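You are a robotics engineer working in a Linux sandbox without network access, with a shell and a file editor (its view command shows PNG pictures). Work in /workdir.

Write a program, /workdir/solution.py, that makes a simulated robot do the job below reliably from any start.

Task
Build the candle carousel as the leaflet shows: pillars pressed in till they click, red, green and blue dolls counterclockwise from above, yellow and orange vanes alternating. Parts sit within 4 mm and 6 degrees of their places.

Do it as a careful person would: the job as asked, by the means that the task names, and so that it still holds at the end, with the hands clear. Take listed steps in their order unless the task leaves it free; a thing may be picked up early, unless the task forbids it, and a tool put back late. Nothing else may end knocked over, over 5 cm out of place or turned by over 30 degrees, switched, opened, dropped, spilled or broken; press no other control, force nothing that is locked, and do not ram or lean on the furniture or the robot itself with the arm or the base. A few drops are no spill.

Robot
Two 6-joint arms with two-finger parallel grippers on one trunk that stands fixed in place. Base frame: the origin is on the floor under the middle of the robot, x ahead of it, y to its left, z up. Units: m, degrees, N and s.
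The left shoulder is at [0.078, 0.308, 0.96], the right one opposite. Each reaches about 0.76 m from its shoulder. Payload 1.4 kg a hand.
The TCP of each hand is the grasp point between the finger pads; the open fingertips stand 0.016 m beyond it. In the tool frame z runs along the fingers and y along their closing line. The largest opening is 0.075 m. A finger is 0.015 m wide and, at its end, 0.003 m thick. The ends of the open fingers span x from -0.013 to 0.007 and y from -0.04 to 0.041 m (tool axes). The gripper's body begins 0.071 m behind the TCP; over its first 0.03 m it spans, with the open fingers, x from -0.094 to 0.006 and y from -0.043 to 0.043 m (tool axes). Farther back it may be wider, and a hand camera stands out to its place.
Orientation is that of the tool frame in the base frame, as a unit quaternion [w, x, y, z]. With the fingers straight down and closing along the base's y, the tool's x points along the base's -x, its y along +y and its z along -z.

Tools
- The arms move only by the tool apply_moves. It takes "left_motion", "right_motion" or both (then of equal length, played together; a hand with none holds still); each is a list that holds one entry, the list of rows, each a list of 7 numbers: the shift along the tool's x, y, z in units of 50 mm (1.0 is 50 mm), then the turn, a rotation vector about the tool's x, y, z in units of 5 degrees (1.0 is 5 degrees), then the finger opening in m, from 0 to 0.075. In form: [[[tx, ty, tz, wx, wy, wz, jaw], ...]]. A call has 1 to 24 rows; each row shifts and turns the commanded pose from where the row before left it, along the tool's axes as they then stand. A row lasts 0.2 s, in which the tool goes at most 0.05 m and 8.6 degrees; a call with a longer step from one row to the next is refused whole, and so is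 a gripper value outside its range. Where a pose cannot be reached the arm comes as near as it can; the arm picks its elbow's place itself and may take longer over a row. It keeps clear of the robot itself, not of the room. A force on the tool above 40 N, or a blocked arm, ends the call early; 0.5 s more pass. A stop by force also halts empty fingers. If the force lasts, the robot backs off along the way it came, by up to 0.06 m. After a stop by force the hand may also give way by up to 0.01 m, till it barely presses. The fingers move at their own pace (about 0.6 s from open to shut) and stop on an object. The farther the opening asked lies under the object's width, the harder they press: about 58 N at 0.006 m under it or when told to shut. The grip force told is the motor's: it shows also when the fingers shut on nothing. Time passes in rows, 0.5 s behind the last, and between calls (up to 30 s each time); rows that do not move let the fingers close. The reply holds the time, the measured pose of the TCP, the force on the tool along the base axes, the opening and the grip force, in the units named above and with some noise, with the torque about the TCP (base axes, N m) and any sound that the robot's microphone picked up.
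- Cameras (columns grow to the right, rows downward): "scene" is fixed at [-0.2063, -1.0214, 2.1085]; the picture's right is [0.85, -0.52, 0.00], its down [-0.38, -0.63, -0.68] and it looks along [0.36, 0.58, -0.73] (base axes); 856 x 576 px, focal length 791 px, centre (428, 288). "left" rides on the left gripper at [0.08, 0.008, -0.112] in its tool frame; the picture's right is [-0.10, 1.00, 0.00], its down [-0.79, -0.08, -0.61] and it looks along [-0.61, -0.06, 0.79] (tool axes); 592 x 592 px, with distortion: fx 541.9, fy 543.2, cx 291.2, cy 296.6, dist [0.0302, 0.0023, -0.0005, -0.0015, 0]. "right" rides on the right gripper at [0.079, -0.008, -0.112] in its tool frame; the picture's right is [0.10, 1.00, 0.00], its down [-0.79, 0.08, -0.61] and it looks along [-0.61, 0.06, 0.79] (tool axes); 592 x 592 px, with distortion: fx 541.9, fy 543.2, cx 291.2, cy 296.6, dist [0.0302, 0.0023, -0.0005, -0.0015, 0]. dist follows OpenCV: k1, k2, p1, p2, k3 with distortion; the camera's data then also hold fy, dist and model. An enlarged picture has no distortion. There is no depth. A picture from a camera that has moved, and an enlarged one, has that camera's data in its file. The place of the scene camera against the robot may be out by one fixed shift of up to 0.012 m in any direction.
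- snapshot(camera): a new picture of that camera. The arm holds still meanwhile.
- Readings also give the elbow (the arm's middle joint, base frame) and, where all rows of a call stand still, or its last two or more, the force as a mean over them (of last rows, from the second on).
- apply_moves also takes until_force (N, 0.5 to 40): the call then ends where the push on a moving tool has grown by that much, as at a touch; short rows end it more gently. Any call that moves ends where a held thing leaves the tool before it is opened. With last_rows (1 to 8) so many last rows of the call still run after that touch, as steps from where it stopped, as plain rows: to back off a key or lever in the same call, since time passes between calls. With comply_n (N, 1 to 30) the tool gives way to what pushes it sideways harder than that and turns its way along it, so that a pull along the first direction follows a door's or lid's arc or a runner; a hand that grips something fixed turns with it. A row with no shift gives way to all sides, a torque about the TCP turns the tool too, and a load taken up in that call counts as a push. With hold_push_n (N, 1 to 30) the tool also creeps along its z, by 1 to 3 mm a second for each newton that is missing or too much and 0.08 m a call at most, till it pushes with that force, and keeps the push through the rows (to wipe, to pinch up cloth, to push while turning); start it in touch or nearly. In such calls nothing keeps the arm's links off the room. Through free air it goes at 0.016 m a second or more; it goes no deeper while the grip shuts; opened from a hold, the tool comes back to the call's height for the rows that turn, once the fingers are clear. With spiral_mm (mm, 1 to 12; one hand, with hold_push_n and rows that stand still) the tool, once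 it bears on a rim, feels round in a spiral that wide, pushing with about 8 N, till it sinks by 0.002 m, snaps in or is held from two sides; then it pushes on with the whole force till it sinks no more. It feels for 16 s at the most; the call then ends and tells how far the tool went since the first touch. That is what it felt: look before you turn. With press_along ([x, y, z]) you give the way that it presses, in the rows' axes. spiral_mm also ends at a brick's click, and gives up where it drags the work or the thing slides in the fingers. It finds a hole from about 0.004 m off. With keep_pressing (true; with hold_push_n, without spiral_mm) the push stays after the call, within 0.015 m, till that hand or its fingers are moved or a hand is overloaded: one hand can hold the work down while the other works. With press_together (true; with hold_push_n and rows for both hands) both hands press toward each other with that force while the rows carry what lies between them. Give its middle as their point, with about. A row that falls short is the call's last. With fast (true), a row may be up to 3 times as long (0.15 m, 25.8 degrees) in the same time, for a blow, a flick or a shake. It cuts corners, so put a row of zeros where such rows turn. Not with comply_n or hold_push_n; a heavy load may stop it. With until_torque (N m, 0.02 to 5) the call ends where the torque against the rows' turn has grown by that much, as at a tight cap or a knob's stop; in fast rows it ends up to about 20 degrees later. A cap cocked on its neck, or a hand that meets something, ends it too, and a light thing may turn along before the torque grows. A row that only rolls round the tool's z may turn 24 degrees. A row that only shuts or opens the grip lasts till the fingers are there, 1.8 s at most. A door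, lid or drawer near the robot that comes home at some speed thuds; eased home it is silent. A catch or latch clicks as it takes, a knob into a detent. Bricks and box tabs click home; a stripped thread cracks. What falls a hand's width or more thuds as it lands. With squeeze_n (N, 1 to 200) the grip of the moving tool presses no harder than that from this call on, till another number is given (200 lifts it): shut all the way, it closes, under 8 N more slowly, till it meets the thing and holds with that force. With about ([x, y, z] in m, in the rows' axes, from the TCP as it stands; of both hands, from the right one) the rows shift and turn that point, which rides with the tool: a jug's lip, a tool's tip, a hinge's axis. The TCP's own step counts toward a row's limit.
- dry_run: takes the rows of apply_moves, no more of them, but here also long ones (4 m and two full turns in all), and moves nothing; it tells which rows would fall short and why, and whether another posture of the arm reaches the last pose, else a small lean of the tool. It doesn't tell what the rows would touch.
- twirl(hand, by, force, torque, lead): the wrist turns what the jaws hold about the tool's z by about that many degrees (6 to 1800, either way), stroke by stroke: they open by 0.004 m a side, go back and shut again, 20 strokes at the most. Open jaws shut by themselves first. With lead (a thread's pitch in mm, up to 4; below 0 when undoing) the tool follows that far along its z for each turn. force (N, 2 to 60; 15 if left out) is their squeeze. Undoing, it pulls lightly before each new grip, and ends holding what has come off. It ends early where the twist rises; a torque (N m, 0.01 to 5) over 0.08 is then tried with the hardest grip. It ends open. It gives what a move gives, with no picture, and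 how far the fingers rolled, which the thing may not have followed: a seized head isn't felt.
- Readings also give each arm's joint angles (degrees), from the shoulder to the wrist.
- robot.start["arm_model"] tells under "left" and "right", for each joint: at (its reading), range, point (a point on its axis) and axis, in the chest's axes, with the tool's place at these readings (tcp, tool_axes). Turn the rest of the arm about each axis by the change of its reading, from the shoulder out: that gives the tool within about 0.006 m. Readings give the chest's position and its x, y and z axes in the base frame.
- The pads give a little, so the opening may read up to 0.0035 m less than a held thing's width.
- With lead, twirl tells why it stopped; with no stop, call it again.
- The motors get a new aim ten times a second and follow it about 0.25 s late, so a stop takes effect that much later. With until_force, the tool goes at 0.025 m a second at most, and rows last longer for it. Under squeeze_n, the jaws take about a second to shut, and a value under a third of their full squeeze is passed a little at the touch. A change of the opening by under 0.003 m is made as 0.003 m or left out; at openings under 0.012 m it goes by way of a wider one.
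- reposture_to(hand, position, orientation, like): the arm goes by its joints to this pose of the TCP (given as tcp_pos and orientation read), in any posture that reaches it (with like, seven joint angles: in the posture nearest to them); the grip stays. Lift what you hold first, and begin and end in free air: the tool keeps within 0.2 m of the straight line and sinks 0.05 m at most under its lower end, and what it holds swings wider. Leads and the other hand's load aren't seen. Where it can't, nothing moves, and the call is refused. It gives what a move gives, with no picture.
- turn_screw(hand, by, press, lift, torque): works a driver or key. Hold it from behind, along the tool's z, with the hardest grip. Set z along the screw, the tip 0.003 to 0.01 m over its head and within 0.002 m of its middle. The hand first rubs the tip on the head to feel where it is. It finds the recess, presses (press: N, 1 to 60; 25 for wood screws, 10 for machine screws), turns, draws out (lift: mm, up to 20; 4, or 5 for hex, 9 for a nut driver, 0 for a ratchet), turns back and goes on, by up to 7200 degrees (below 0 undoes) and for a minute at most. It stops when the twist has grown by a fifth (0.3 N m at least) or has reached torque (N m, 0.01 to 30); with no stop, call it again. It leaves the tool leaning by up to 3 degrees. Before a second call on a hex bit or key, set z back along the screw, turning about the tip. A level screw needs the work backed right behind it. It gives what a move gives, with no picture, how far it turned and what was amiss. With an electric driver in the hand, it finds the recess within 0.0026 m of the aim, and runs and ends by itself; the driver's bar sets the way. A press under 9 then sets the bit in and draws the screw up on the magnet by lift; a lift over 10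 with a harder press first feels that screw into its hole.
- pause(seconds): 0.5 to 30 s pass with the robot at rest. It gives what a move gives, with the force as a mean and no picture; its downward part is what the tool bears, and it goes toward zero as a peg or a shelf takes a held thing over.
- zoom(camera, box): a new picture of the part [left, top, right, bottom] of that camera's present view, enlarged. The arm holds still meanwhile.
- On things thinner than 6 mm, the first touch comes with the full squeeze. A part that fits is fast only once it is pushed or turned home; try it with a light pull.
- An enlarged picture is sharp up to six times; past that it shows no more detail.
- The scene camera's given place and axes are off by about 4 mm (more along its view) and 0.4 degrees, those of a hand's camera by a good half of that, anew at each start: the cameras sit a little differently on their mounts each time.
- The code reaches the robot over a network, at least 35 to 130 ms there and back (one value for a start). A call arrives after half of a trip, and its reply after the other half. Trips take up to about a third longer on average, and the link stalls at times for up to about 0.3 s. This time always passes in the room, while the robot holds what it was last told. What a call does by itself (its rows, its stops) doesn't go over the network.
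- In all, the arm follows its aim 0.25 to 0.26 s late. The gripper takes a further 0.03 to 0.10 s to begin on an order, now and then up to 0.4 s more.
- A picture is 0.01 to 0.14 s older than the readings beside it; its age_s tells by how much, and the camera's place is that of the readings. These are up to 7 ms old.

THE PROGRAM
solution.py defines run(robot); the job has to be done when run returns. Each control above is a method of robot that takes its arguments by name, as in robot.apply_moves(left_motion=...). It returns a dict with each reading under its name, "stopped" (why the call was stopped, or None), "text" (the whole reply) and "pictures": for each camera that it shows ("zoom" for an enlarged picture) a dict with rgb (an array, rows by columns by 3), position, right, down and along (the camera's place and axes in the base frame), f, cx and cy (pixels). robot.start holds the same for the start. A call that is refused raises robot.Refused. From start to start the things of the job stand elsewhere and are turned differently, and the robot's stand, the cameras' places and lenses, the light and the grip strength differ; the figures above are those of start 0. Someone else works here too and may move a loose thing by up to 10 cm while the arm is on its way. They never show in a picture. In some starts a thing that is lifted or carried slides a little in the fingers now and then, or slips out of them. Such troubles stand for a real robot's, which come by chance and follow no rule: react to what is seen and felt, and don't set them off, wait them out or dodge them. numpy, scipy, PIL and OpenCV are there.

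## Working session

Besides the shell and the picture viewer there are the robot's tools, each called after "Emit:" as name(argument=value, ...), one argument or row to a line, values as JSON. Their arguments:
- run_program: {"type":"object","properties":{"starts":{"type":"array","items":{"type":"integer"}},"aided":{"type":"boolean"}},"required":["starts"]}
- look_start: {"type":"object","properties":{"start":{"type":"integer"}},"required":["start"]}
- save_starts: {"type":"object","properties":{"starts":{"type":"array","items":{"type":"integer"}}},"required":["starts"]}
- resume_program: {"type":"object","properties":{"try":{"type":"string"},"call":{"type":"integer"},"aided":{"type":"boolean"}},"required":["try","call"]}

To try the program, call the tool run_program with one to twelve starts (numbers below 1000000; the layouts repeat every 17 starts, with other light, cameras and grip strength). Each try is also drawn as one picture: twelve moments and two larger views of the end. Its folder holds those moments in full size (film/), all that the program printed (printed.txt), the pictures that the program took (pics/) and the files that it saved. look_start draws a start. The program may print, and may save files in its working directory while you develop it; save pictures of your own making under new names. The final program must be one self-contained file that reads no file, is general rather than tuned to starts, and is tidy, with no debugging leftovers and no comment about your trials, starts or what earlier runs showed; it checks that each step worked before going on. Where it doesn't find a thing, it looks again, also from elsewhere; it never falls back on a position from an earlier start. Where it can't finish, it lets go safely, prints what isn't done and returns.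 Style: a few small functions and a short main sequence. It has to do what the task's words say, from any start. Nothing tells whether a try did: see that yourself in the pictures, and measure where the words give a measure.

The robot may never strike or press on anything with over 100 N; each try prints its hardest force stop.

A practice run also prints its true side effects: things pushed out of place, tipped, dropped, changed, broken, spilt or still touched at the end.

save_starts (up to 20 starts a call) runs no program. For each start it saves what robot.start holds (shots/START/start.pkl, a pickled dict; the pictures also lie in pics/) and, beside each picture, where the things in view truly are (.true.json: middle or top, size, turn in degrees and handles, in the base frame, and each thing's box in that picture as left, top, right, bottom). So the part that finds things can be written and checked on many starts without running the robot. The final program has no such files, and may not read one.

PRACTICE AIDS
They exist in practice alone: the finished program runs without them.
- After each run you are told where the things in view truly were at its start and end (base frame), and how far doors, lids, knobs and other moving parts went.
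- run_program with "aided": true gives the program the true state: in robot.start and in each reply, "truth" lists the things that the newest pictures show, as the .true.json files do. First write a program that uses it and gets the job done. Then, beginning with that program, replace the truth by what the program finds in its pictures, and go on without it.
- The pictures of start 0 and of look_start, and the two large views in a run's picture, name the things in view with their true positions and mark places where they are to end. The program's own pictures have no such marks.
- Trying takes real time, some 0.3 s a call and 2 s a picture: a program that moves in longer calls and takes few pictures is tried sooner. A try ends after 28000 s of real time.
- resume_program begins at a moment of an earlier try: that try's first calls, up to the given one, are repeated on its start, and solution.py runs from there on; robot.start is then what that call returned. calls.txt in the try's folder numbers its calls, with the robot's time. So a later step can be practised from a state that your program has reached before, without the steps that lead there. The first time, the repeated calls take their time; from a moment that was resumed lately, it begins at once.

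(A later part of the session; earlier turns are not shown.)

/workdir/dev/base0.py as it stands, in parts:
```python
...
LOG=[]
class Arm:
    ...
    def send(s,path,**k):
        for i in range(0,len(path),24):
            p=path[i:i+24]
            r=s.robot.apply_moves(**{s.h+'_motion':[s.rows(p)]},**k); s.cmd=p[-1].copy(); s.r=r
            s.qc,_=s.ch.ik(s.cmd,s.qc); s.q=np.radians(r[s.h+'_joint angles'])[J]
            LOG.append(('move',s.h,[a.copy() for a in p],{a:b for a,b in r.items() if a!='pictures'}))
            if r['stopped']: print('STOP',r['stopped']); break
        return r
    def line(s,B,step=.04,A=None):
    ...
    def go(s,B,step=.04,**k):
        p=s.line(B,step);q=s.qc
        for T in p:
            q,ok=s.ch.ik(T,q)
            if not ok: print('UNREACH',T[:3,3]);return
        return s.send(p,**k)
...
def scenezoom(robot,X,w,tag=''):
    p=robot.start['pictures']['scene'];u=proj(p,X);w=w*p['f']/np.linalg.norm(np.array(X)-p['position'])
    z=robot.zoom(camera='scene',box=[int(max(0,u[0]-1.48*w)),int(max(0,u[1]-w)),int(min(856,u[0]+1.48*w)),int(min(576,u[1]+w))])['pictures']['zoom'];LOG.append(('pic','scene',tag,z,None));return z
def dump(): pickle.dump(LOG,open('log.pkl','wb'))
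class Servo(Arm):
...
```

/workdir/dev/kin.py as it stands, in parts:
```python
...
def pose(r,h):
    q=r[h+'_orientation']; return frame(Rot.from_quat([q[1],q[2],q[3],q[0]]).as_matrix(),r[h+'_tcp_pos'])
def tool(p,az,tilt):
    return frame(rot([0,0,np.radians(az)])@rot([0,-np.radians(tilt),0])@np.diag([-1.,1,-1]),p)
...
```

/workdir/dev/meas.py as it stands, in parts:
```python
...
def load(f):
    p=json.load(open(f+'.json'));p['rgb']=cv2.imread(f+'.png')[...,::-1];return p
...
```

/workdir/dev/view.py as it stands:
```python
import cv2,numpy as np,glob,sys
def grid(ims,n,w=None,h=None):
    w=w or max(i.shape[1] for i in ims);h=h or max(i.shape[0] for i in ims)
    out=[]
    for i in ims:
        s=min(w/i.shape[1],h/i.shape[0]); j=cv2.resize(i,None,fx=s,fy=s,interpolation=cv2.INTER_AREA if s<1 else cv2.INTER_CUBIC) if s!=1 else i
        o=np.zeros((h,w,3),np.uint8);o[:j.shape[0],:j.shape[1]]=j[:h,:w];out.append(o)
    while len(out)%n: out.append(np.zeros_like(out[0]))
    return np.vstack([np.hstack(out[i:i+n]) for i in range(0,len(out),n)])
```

Emit:
run_program(
  starts=[13],
)

```text
start 13: the program ran to its end; ended at 334 s after 209 calls; force stops 1, the hardest at 40 N; side effects: pyr pillar1 on the floor; pyr vane holder on the floor; pyr vane3 on the floor; pyr vane4 on the floor; pyr vane0 is still touched; picture: runs/008_start13/film.png
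truly, at the start (base frame, m): carousel base middle [0.522, 0.037, 0.75], turned -92.0 degrees; doll turntable middle [0.406, 0.416, 0.834], turned -77.0 degrees; red carousel doll middle [0.507, 0.221, 0.773], turned -84.0 degrees; green carousel doll middle [0.526, 0.342, 0.773], turned -90.0 degrees; blue carousel doll middle [0.525, 0.27, 0.773], turned -88.0 degrees; carousel bridge middle [0.615, 0.285, 0.747], turned -57.0 degrees; rotor hub middle [0.574, 0.489, 0.762], turned -86.0 degrees; yellow vane middle [0.419, -0.173, 0.766], turned 7.0 degrees; orange vane middle [0.425, -0.223, 0.766], turned 7.0 degrees; yellow vane middle [0.444, -0.372, 0.766], turned 7.0 degrees; orange vane middle [0.431, -0.273, 0.766], turned 7.0 degrees; yellow vane middle [0.45, -0.421, 0.766], turned 7.0 degrees; orange vane middle [0.437, -0.322, 0.766], turned 7.0 degrees; tea light middle [0.512, -0.126, 0.748], turned -94.0 degrees; tea light middle [0.517, -0.2, 0.748], turned -58.0 degrees; tea light middle [0.611, -0.177, 0.748], turned -128.0 degrees
truly, at the end (base frame, m): carousel base middle [0.53, 0.042, 0.75], turned -92.0 degrees; doll turntable middle [0.406, 0.416, 0.834], turned -77.0 degrees; red carousel doll middle [0.507, 0.221, 0.773], turned -83.0 degrees; green carousel doll middle [0.526, 0.342, 0.773], turned -90.0 degrees; blue carousel doll middle [0.605, 0.241, 0.76], turned -24.0 degrees; carousel bridge middle [0.612, 0.283, 0.747], turned -58.0 degrees; rotor hub middle [0.538, 0.526, 0.762], turned -92.0 degrees; yellow vane middle [0.443, -0.385, 0.752], turned -12.0 degrees; orange vane middle [0.337, -0.043, 0.018], turned 153.0 degrees; tea light middle [0.512, -0.126, 0.748], turned -94.0 degrees; tea light middle [0.517,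 -0.2, 0.748], turned -59.0 degrees; tea light middle [0.611, -0.177, 0.748], turned -128.0 degrees; tea light middle [0.676, -0.383, 0.748], turned -74.0 degrees; turned pillar middle [0.428, 0.324, 0.82], turned -77.0 degrees; pillar holder middle [0.42, 0.358, 0.75], turned -77.0 degrees; leaflet middle [0.784, -0.025, 0.873], turned -90.0 degrees
097, 0.314, 1.2229]
right_tcp_pos: [0.3785, -0.2008, 1.0103]
right_orientation: [0.332, -0.335, 0.875, 0.11]
right_force: [2.3, 0.5, -4.0]
right_mean force: [1.4, 0.45, -2.73]
right_torque: [0.07, -0.11, 0.15]
right_finger_gap: 0.0355
right_grip_force: 0.0
right_joint angles: [11.5, -11.7, 0.0, 114.3, 39.8, 72.3, -24.3]
right_elbow: [0.027, -0.307, 1.2192]
left joints allow a turn about the tool's z of: [100.0, -140.0]
chest position: [-0.0, -0.0001, 0.96]
chest axes: [[1.0, 0.0, 0.0], [0.0, 1.0, 0.0], [0.0, 0.0, 1.0]]
stops so far: 1, the hardest at 40 N
left err [14.3 -3.  33.1] [-0.6 -5.5  1.7 -5.  -3.9  0.7] gap 0.0 43.0 []
left err [ 4.   1.3 23.4] [-1.8 -5.5  3.4 -5.6 -4.2 -0.6] gap 0.0 42.8 []
left err [3.  5.4 2.9] [-0.5 -0.6  0.5 -0.4  0.7 -0.1] gap 0.0 43.0 []
right err [ 1.  -2.7  0.8] [-0.4  0.1 -0.4  0.9 -0.1 -0.7] gap 0.0355 0.1 []
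right err [-3.6 -4.3  6.6] [-0.3 -1.1 -0.6  1.8  0.3 -1.1] gap 0.0355 0.0 []
left err [ 1.9  1.2 29.7] [-2.2 -6.7  3.6 -5.7 -4.6  0.4] gap 0.0 42.6 []
left err [ 3.7 -3.1 -2.9] [ 0.6 -0.   1.1 -2.2 -0.   0.4] gap 0.0 42.6 []
left err [25.7  3.2 33.5] [-0.4 -4.1  0.5 -5.9 -3.   0.3] gap 0.0 42.3 []
left err [ 0.3 -4.9 30.2] [-1.2 -7.3  4.  -5.5 -4.3 -0.4] gap 0.04 0.0 []
left err [ 0.2  0.8 24.5] [-0.4 -7.5  4.1 -5.9 -0.7 -0.9] gap 0.04 0.1 []
right err [-4.1 -2.3 -2.6] [ 0.1 -0.4  1.1 -0.1  0.1  0.2] gap 0.0 0.6 []
right err [-11.8 -11.8  -2.5] [-0.1 -0.4  0.9  2.8  0.4 -0.3] gap 0.0 0.2 []
right err [-31.9 -28.6  -1.9] [-0.3 -2.2  3.8  6.   0.5 -0.4] gap 0.0 0.6 []
time: 330.3
left_tcp_pos: [0.3834, 0.2976, 1.042]
left_orientation: [0.35, 0.0, 0.937, 0.006]
left_force: [0.0, 0.3, 1.2]
left_mean force: [-0.29, 1.31, 2.03]
left_torque: [-0.01, -0.11, -0.07]
left_finger_gap: 0.04
left_grip_force: 0.1
left_joint angles: [1.0, -15.5, 0.0, 110.7, 43.8, 91.3, 0.5]
left_elbow: [0.0091, 0.301, 1.2139]
right_tcp_pos: [0.4221, -0.0312, 0.7577]
right_orientation: [0.11, -0.349, 0.93, 0.041]
right_force: [-12.2, -9.9, 6.2]
right_mean force: [-12.37, -9.57, 7.17]
right_torque: [0.04, -0.04, 0.01]
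right_finger_gap: 0.0
right_grip_force: 0.6
right_joint angles: [36.7, 49.6, 0.0, 85.0, 32.0, 89.1, -4.4]
right_elbow: [0.2372, -0.1681, 1.131]
right joints allow a turn about the tool's z of: [120.0, -110.0]
chest position: [-0.0001, -0.0002, 0.96]
chest axes: [[1.0, 0.0, 0.0001], [0.0, 1.0, 0.0001], [-0.0001, -0.0001, 1.0]]
stops so far: 1, the hardest at 40 N
right err [-1.2 -3.2 -0.9] [-0.  -0.4  0.9 -0.4  0.4 -0.4] gap 0.0 0.8 []
```

```bash
cd /workdir; grep -E "err|STOP|UNRE|sound|stop" runs/008_start13/printed.txt | cut -c1-200 | head -100 | awk '{printf "%s\n",$0}' | sed 's/  */ /g' | head -75; python3 -c "
import sys;sys.path.insert(0,'dev')
from view import *
import pickle
L=[l for l in pickle.load(open('runs/008_start13/log.pkl','rb')) if l[0]=='pic']
g=[l[3]['rgb'][...,::-1].copy() for l in L]
print([(i,l[2]) for i,l in enumerate(L)])
cv2.imwrite('pics/a.png',grid([np.rot90(a,2).copy() for a in g],8,240,240))
"
```

```text
left err [1.8 0. 4.4] [ 0.3 -0.8 -0.2 -0.4 0.2 0.2] gap 0.0751 0.1 []
right err [ 2.7 -0.4 1.6] [ 0. 0.7 -1.1 0.5 0.2 -0.3] gap 0.0751 0.0 []
left err [3.4 2.2 1.2] [-0.3 0.5 -1.1 0.5 0.1 -0.1] gap 0.045 0.0 []
left err [0.2 1.3 0.3] [-0.2 -0. 0. -0.1 -0. -0.1] gap 0.045 0.0 []
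STOP stopped in row 2 (left hand): the force on the tool passed its limit at 40 N (the readings are from after the stop); the commanded pose is now the measured one
left err [ -3.9 6.2 -16.9] [-0.7 2.2 0.4 -1.4 -0. -0.9] gap 0.0448 0.0 []
stops so far: 1, the hardest at 40 N
left err [24.2 -0.7 55.1] [-0.1 -6.2 0.3 -3.9 -0. -0.8] gap 0.0247 21.6 []
left err [-1.4 1.1 53.9] [-0.1 -8.9 4.1 -5.6 -0. -0.7] gap 0.0247 21.9 []
left err [1.2 3.8 0.7] [-0. 0.1 -0.2 0.6 1.4 0.9] gap 0.0247 21.7 []
right err [-0.7 1.7 1.3] [ 0.3 -0.2 0.1 -0. -0.1 -1.2] gap 0.0751 0.0 []
right err [-8. -2.7 4.6] [ 0.3 -1.4 -0.2 2.3 0.7 -0.8] gap 0.0751 0.0 []
left err [-3.4 4.1 53.9] [-0.5 -8.7 3.5 -4.5 -0.2 -1. ] gap 0.0247 21.9 []
left err [ 7.4 2.2 -0.2] [-0.4 0.5 -0.3 -1.7 -0.2 -0.5] gap 0.0247 22.2 []
left err [36. -1.1 56.4] [-0.2 -5.4 -1.2 -3.4 -0.1 -0.5] gap 0.0247 22.1 []
left err [10.4 0.9 58.2] [-0.2 -7.9 2.1 -4.8 -0. -0.5] gap 0.0446 0.1 []
left err [21.4 0.5 63.8] [-0.4 -5.5 -1.1 -2.9 -3.5 1.3] gap 0.0396 0.0 []
left err [8.4 3.3 1.5] [-0.2 0.8 -1.4 -0.9 -0.6 0.1] gap 0.0396 0.1 []
left err [28.5 2.5 50.4] [ 0. -3.3 -3.1 -0.4 -2.4 1.2] gap 0.0396 0.0 []
stops so far: 1, the hardest at 40 N
left err [25.8 -2.5 61.7] [ 0.1 -5.5 -0.7 -3. -3.3 1.3] gap 0.0 43.4 []
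UNREACH [0.574 0.489 1. ]
left err [2.9 2.2 1. ] [ 0.1 0.6 -1.1 0.8 1.6 0.9] gap 0.0 43.2 []
right err [ 0.9 -1.3 -0.4] [-0.2 0.1 -0. 0.2 -0.1 -0.8] gap 0.0751 0.0 []
left err [-0.1 2.1 5.3] [-0.3 -1.5 1.7 -2.5 0. 0.3] gap 0.0 43.2 []
left err [-2.4 3.6 34.2] [ 2.3 -8. 6.2 -6.6 6.1 -1.8] gap 0.0 42.6 []
right err [-7.1 -4.1 5.3] [-0. -1.5 -0.2 2.2 0.6 -1. ] gap 0.0751 0.1 []
UNREACH [0.574 0.489 1. ]
left err [ 6.9 -6.7 -1.1] [ 0.5 1.6 -2.8 1.6 -1.4 -0.2] gap 0.0 43.2 []
left err [36.6 2.4 49.1] [ 0.3 -2.1 -4.6 -1.1 -2.4 1.2] gap 0.0 42.7 []
left err [11.7 3.2 62.5] [-0.9 -6.6 1.1 -4.1 -3.2 0.9] gap 0.04 0.0 []
left err [22.3 -3.4 70.2] [ 0.3 -6.2 -0.9 -3.1 0.2 -1.3] gap 0.05 0.2 []
left err [ 6.9 -0.6 -2.2] [ 0.1 0.8 -0.5 -1.7 0.2 -0.2] gap 0.05 0.1 []
left err [ 7.1 -1.8 15.8] [ 0.1 -1.3 -0.7 0.4 -0.3 -0.6] gap 0.05 0.0 []
stops so far: 1, the hardest at 40 N
left err [27.4 -1.8 68.6] [-0. -6. -0.9 -3.2 0. -0.8] gap 0.0 18.0 []
UNREACH [0.615 0.285 1. ]
left err [3. 3.7 0.5] [-0.1 0.3 -0.4 0.4 1.4 0.5] gap 0.0 18.6 []
right err [-0.8 -1.7 0.9] [-0.1 -0.2 -0.1 0.8 0.1 -0.8] gap 0.0751 0.1 []
left err [-0.7 3.8 7.2] [-0.4 -2. 2. -2.4 0.1 0.5] gap 0.0 18.9 []
left err [ 0.3 3.4 34.7] [ 2. -7.7 5.9 -6.7 5.8 -2. ] gap 0.0 18.6 []
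right err [-6.6 -3.6 5.8] [-0. -1.6 -0.1 1.9 0.5 -0.9] gap 0.0751 0.0 []
UNREACH [0.615 0.285 1. ]
left err [ 1.1 0. -3. ] [ 0.1 0.9 -1.2 0.6 0.2 -0.2] gap 0.0 18.3 []
left err [34.1 -0.8 56.1] [-0.1 -3.7 -2.9 -1.7 0.3 -0.3] gap 0.0 18.5 []
left err [10.5 -1.1 75. ] [ 0.1 -8.8 2.7 -4.8 0.1 -0.4] gap 0.0502 0.1 []
left err [-0.9 4.1 34.1] [-1.2 -8.9 3.8 -5.6 -1.2 -1.4] gap 0.0502 0.0 []
right err [ -9. -13. -3.6] [-1.1 -1. 2.2 0.3 0.3 -1.5] gap 0.0599 0.0 []
right err [-12.8 -3.7 -9.4] [ 0. -0.1 2.2 -0.2 0.3 -0.1] gap 0.0599 0.1 []
right err [-0.9 -3.6 2.6] [-0.2 -0.2 -0.7 1.6 0.3 -1.2] gap 0.0599 0.0 []
stops so far: 1, the hardest at 40 N
right err [-11.2 -4.1 -4.9] [-0.2 -0.7 2. 0.3 -0.3 -1.2] gap 0.0365 21.0 []
right err [-7.9 -4.1 -1. ] [-0.3 -1. 1.6 0.7 -0.3 -1. ] gap 0.0365 21.0 []
right err [ -6.2 -5.3 -10.1] [-0. -0. 1.8 0.1 -0. -0.5] gap 0.0365 20.9 []
left err [ 2.5 -1.8 0.7] [ 0.2 0.4 -0.7 0.2 0.1 -1.3] gap 0.0502 0.0 []
left err [-3.2 2.6 37.5] [ 0.2 -9.6 4. -5.3 0.7 -1.6] gap 0.0502 0.0 []
right err [-6.7 -8.8 -1.8] [-0.4 -1. 1.8 0.5 1.3 -0.3] gap 0.0365 20.4 []
right err [-13.5 -5. -9.1] [-0.2 -0.2 2.3 0.1 0. -0.6] gap 0.0365 20.4 []
right err [ 0.4 -4.5 5.1] [-0.4 -1.1 0.7 -0.2 0.3 -0.5] gap 0.0365 20.6 []
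right err [-3.4 -4.2 -0.7] [-0.3 -0.5 0.8 0.2 0.2 -0.6] gap 0.0596 0.1 []
right err [ -7.1 -11.2 6.2] [-1.3 -1.6 0.1 1.6 1.1 -2. ] gap 0.0346 0.0 []
right err [-5.4 0.7 -3.2] [-0. -0.2 1.1 -0.4 0.1 -0.4] gap 0.0346 0.0 []
right err [ 5.1 -3.7 4. ] [-0.1 -0.4 -0.1 -1. 0.5 0. ] gap 0.0344 0.0 []
stops so far: 1, the hardest at 40 N
right err [-13.3 -5.5 -1.6] [-0.8 -1. 1. 1.9 0.8 -2.2] gap 0.0128 22.3 []
right err [-10.5 -5. 1.4] [-0.6 -0.6 -0.3 2.6 0.8 -2.2] gap 0.0128 22.0 []
right err [-2.9 -1.8 -1.7] [ 0.2 0.3 -0.3 1.1 0.4 0.2] gap 0.0128 21.3 []
left err [ 3.1 -2.3 1.8] [ 0.3 0.2 -0.6 -0.2 0.3 -1.1] gap 0.0502 0.1 []
right err [ -8.6 -11.1 -19.6] [-0.6 -0.1 2.1 2. 1.1 -0.5] gap 0.0146 23.9 []
right err [-9.1 -4.9 -5.3] [ 0.2 -1. 2.2 0.2 -0.2 -0.3] gap 0.0124 21.0 []
left err [-0.9 1.9 37.6] [ 0.5 -9. 3.5 -5.3 1.2 -1.7] gap 0.0502 0.0 []
right err [-7.7 -4.2 -0.5] [-0.1 -0.6 0.3 1.3 1.7 -0.5] gap 0.0124 21.1 []
right err [-2.4 -2.3 -1.1] [-0.5 0. 0.2 0.1 -0.3 -0.7] gap 0.0124 20.4 []
right err [-8.2 -6.9 3.8] [-1.2 -1.6 0.9 1.2 0.2 -1.2] gap 0.0124 20.5 []
right err [-6.7 -5.5 10.4] [-0.9 -1.9 -0.4 2.1 0.2 -1.2] gap 0.0355 0.1 []
[(0, 'doll'), (1, 'doll'), (2, 'doll'), (3, 'doll'), (4, 'doll'), (5, 'hub'), (6, 'hub'), (7, 'hub'), (8, 'hub'), (9, 'hub'), (10, 'hub'), (11, 'hub'), (12, 'bridge'), (13, 'bridge'), (14, 'bridge'), (15, 'bridge'), (16, 'bridge'), (17, 'bridge'), (18, 'bridge'), (19, 'tea'), (20, 'tea'), (21, 'tea'), (22, 'tea'), (23, 'tea'), (24, 'vane'), (25, 'vane'), (26, 'vane'), (27, 'vane'), (28, 'vane'), (29, 'vane'), (30, 'vane'), (31, 'pillar'), (32, 'pillar'), (33, 'pillar'), (34, 'pillar'), (35, 'pillar'), (36, 'turn'), (37, 'turn'), (38, 'turn'), (39, 'turn'), (40, 'turn')]
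```

View /workdir/pics/a.png

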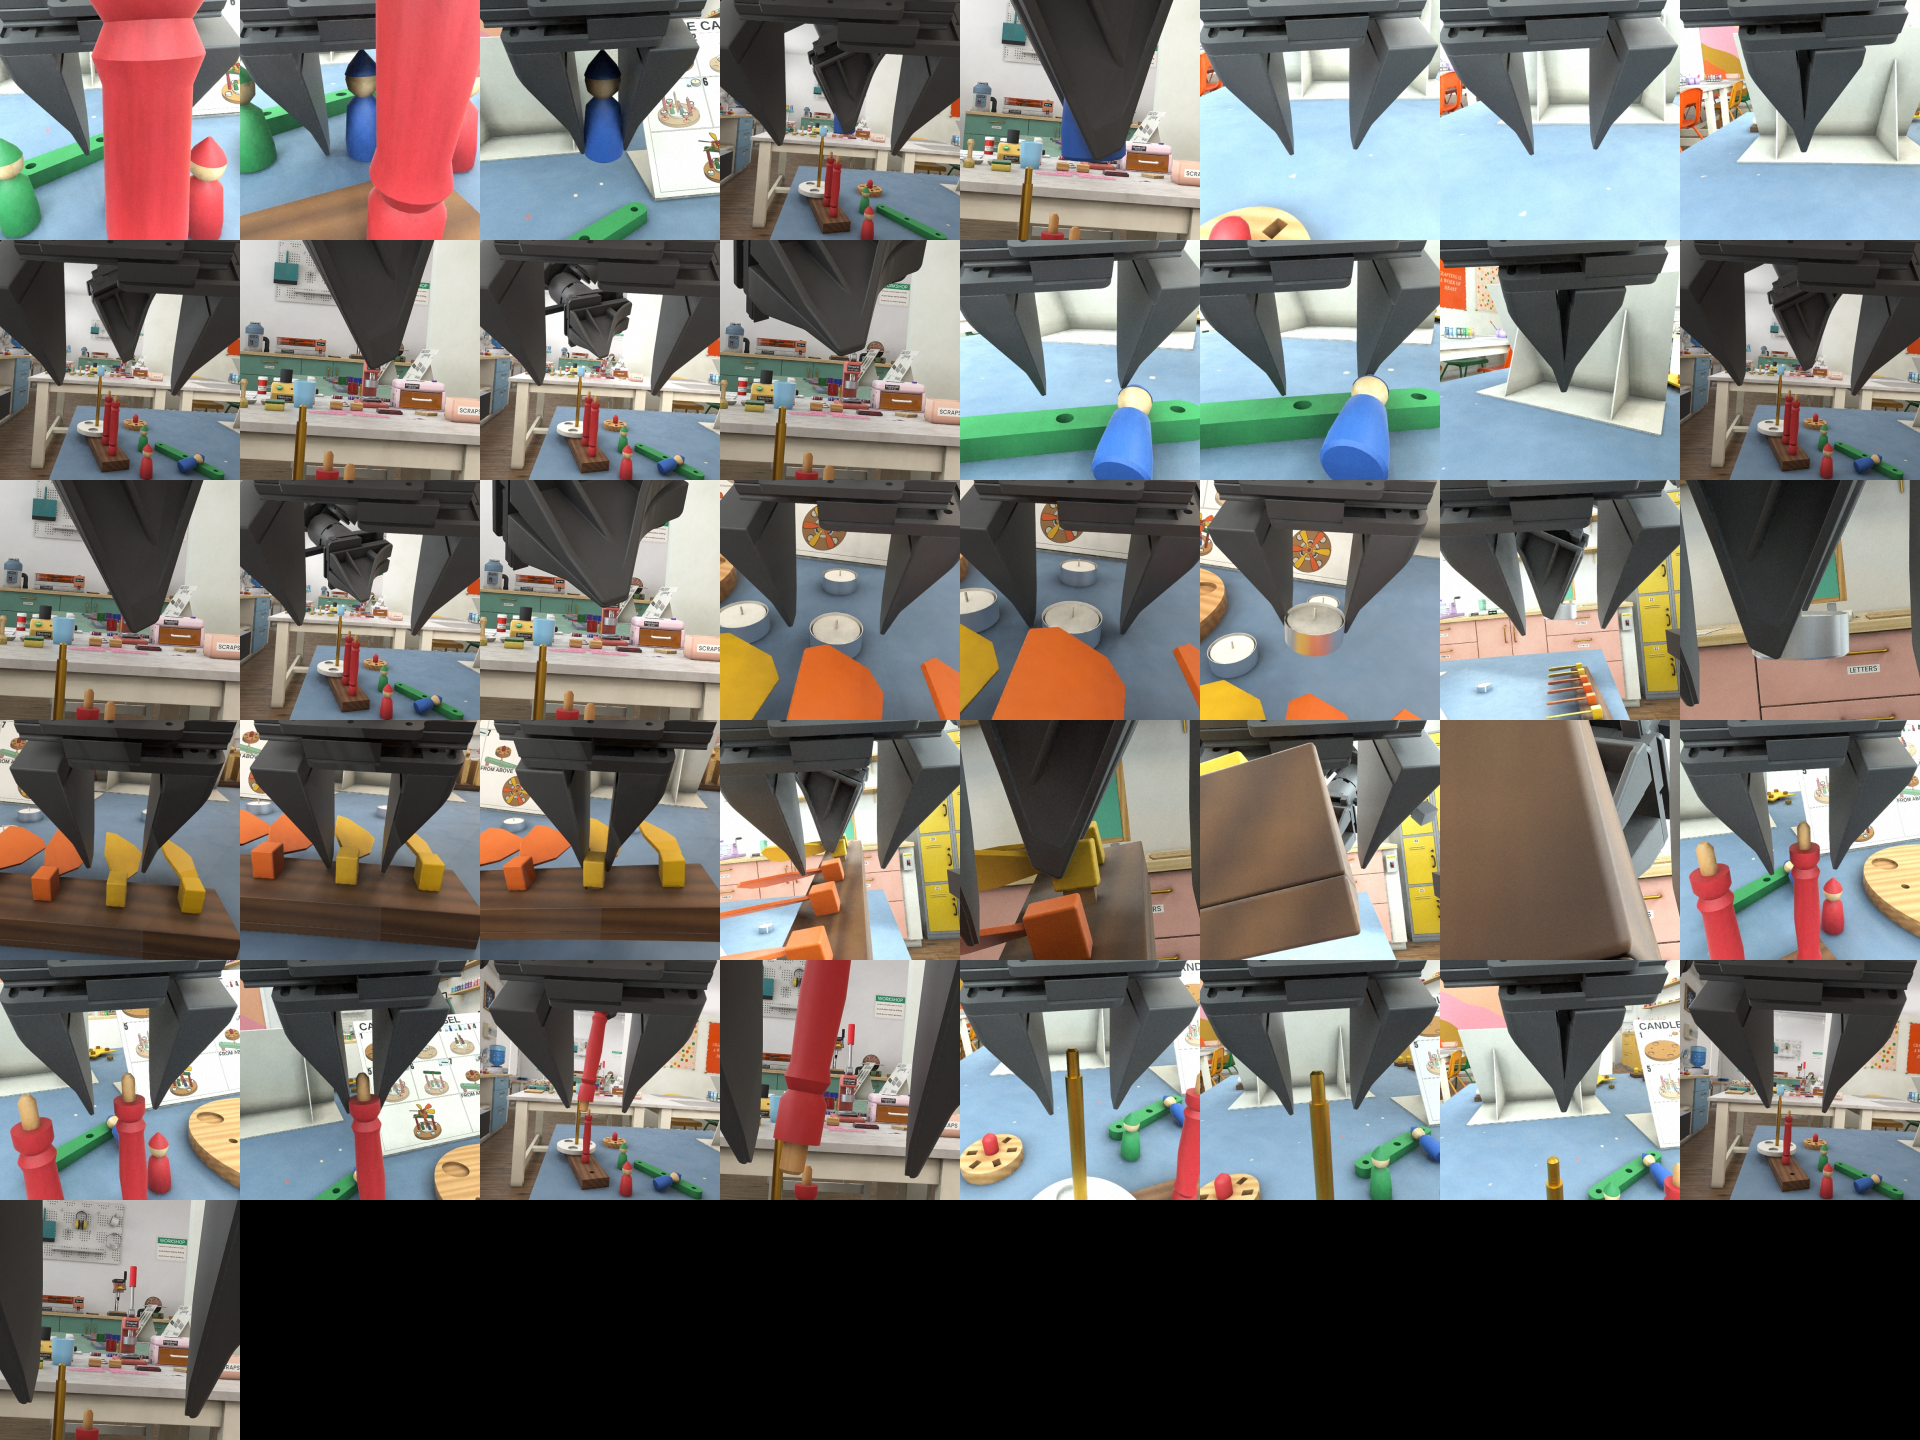

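```bash
cd /workdir; python3 -c "
import sys;sys.path.insert(0,'dev')
from view import *
import pickle
L=[l for l in pickle.load(open('runs/008_start13/log.pkl','rb')) if l[0]=='pic']
g=[np.rot90(l[3]['rgb'][...,::-1],2).copy() for l in L]
cv2.imwrite('pics/a.png',grid([g[i] for i in (35,31,37,28,25,26)],3))
"; ls -la --time-style=full-iso runs/008_start13 runs/007_start13 | cut -c25-
```

```text
     4096 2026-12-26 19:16:51.474043995 +0000 .
     4096 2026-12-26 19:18:39.054048532 +0000 ..
     5345 1970-01-01 00:00:00.000000000 +0000 calls.txt
     4096 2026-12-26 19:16:51.450043994 +0000 film
  1429564 1970-01-01 00:00:00.000000000 +0000 film.png
 93970184 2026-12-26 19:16:36.266043353 +0000 log.pkl
     4096 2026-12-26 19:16:27.529070159 +0000 pics
        0 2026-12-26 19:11:43.627317957 +0000 printed.txt
     1036 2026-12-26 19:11:43.138357217 +0000 solution.py



     4096 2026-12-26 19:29:37.534076306 +0000 .
     4096 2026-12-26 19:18:39.054048532 +0000 ..
     4682 1970-01-01 00:00:00.000000000 +0000 calls.txt
     4096 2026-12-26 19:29:37.514076305 +0000 film
  1694806 1970-01-01 00:00:00.000000000 +0000 film.png
 43645481 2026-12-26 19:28:57.034074598 +0000 log.pkl
     4096 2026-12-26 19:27:58.845680187 +0000 pics
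    14784 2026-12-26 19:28:57.010074597 +0000 printed.txt
     2078 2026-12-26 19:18:39.060010677 +0000 solution.py
```

View /workdir/pics/a.png

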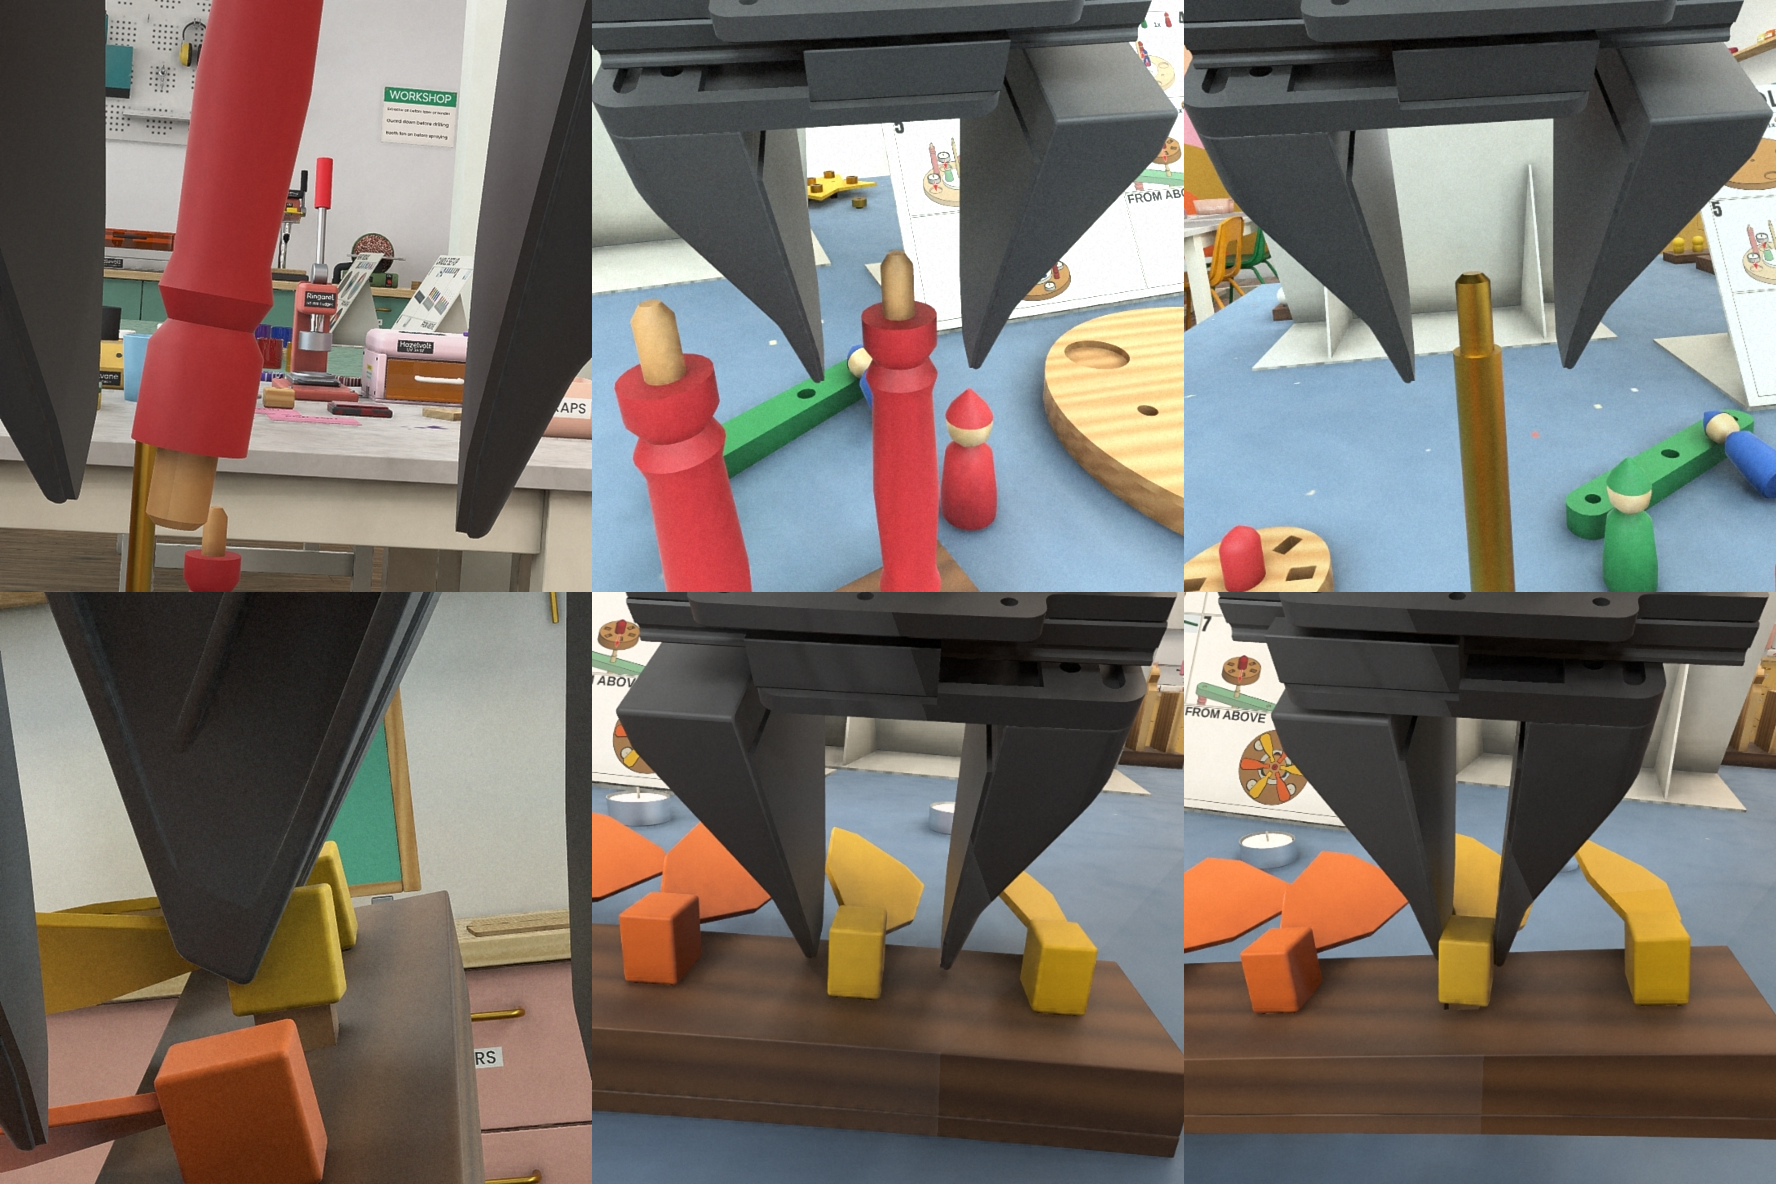

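```bash
cd /workdir; python3 - <<'E'
import re
s=open('dev/base0.py').read()
s=s.replace("if r['stopped']: print('STOP',r['stopped']); break","if r['stopped']:\n                print('STOP',r['stopped']); s.cmd=pose(r,s.h); s.qc=s.q.copy(); break")
open('dev/base0.py','w').write(s)
E
cat > solution.py <<'E'
import sys; sys.path.insert(0,'/workdir/dev')
from base0 import *
def run(robot):
    t0=time.time()
    try: main(robot)
    finally: dump(); print('wall',t0%10000,time.time()%10000)
def main(robot):
    L=Servo(robot,'left',[0]*6);R=Servo(robot,'right',[0]*6)
    L.go(tool([.28,.55,1.03],45,10));R.go(tool([.28,-.5,1.03],-40,10));print(time.time()%10000,R.r['time'])
    p=robot.snapshot(camera='scene')['pictures']['scene'];LOG.append(('pic','scene','all',p,None))
    scenezoom(robot,[.52,.33,.78],.2,'left');scenezoom(robot,[.52,-.25,.76],.2,'right');scenezoom(robot,[.55,.04,.76],.14,'base');print(time.time()%10000)
E
```

```text
(no output)
```

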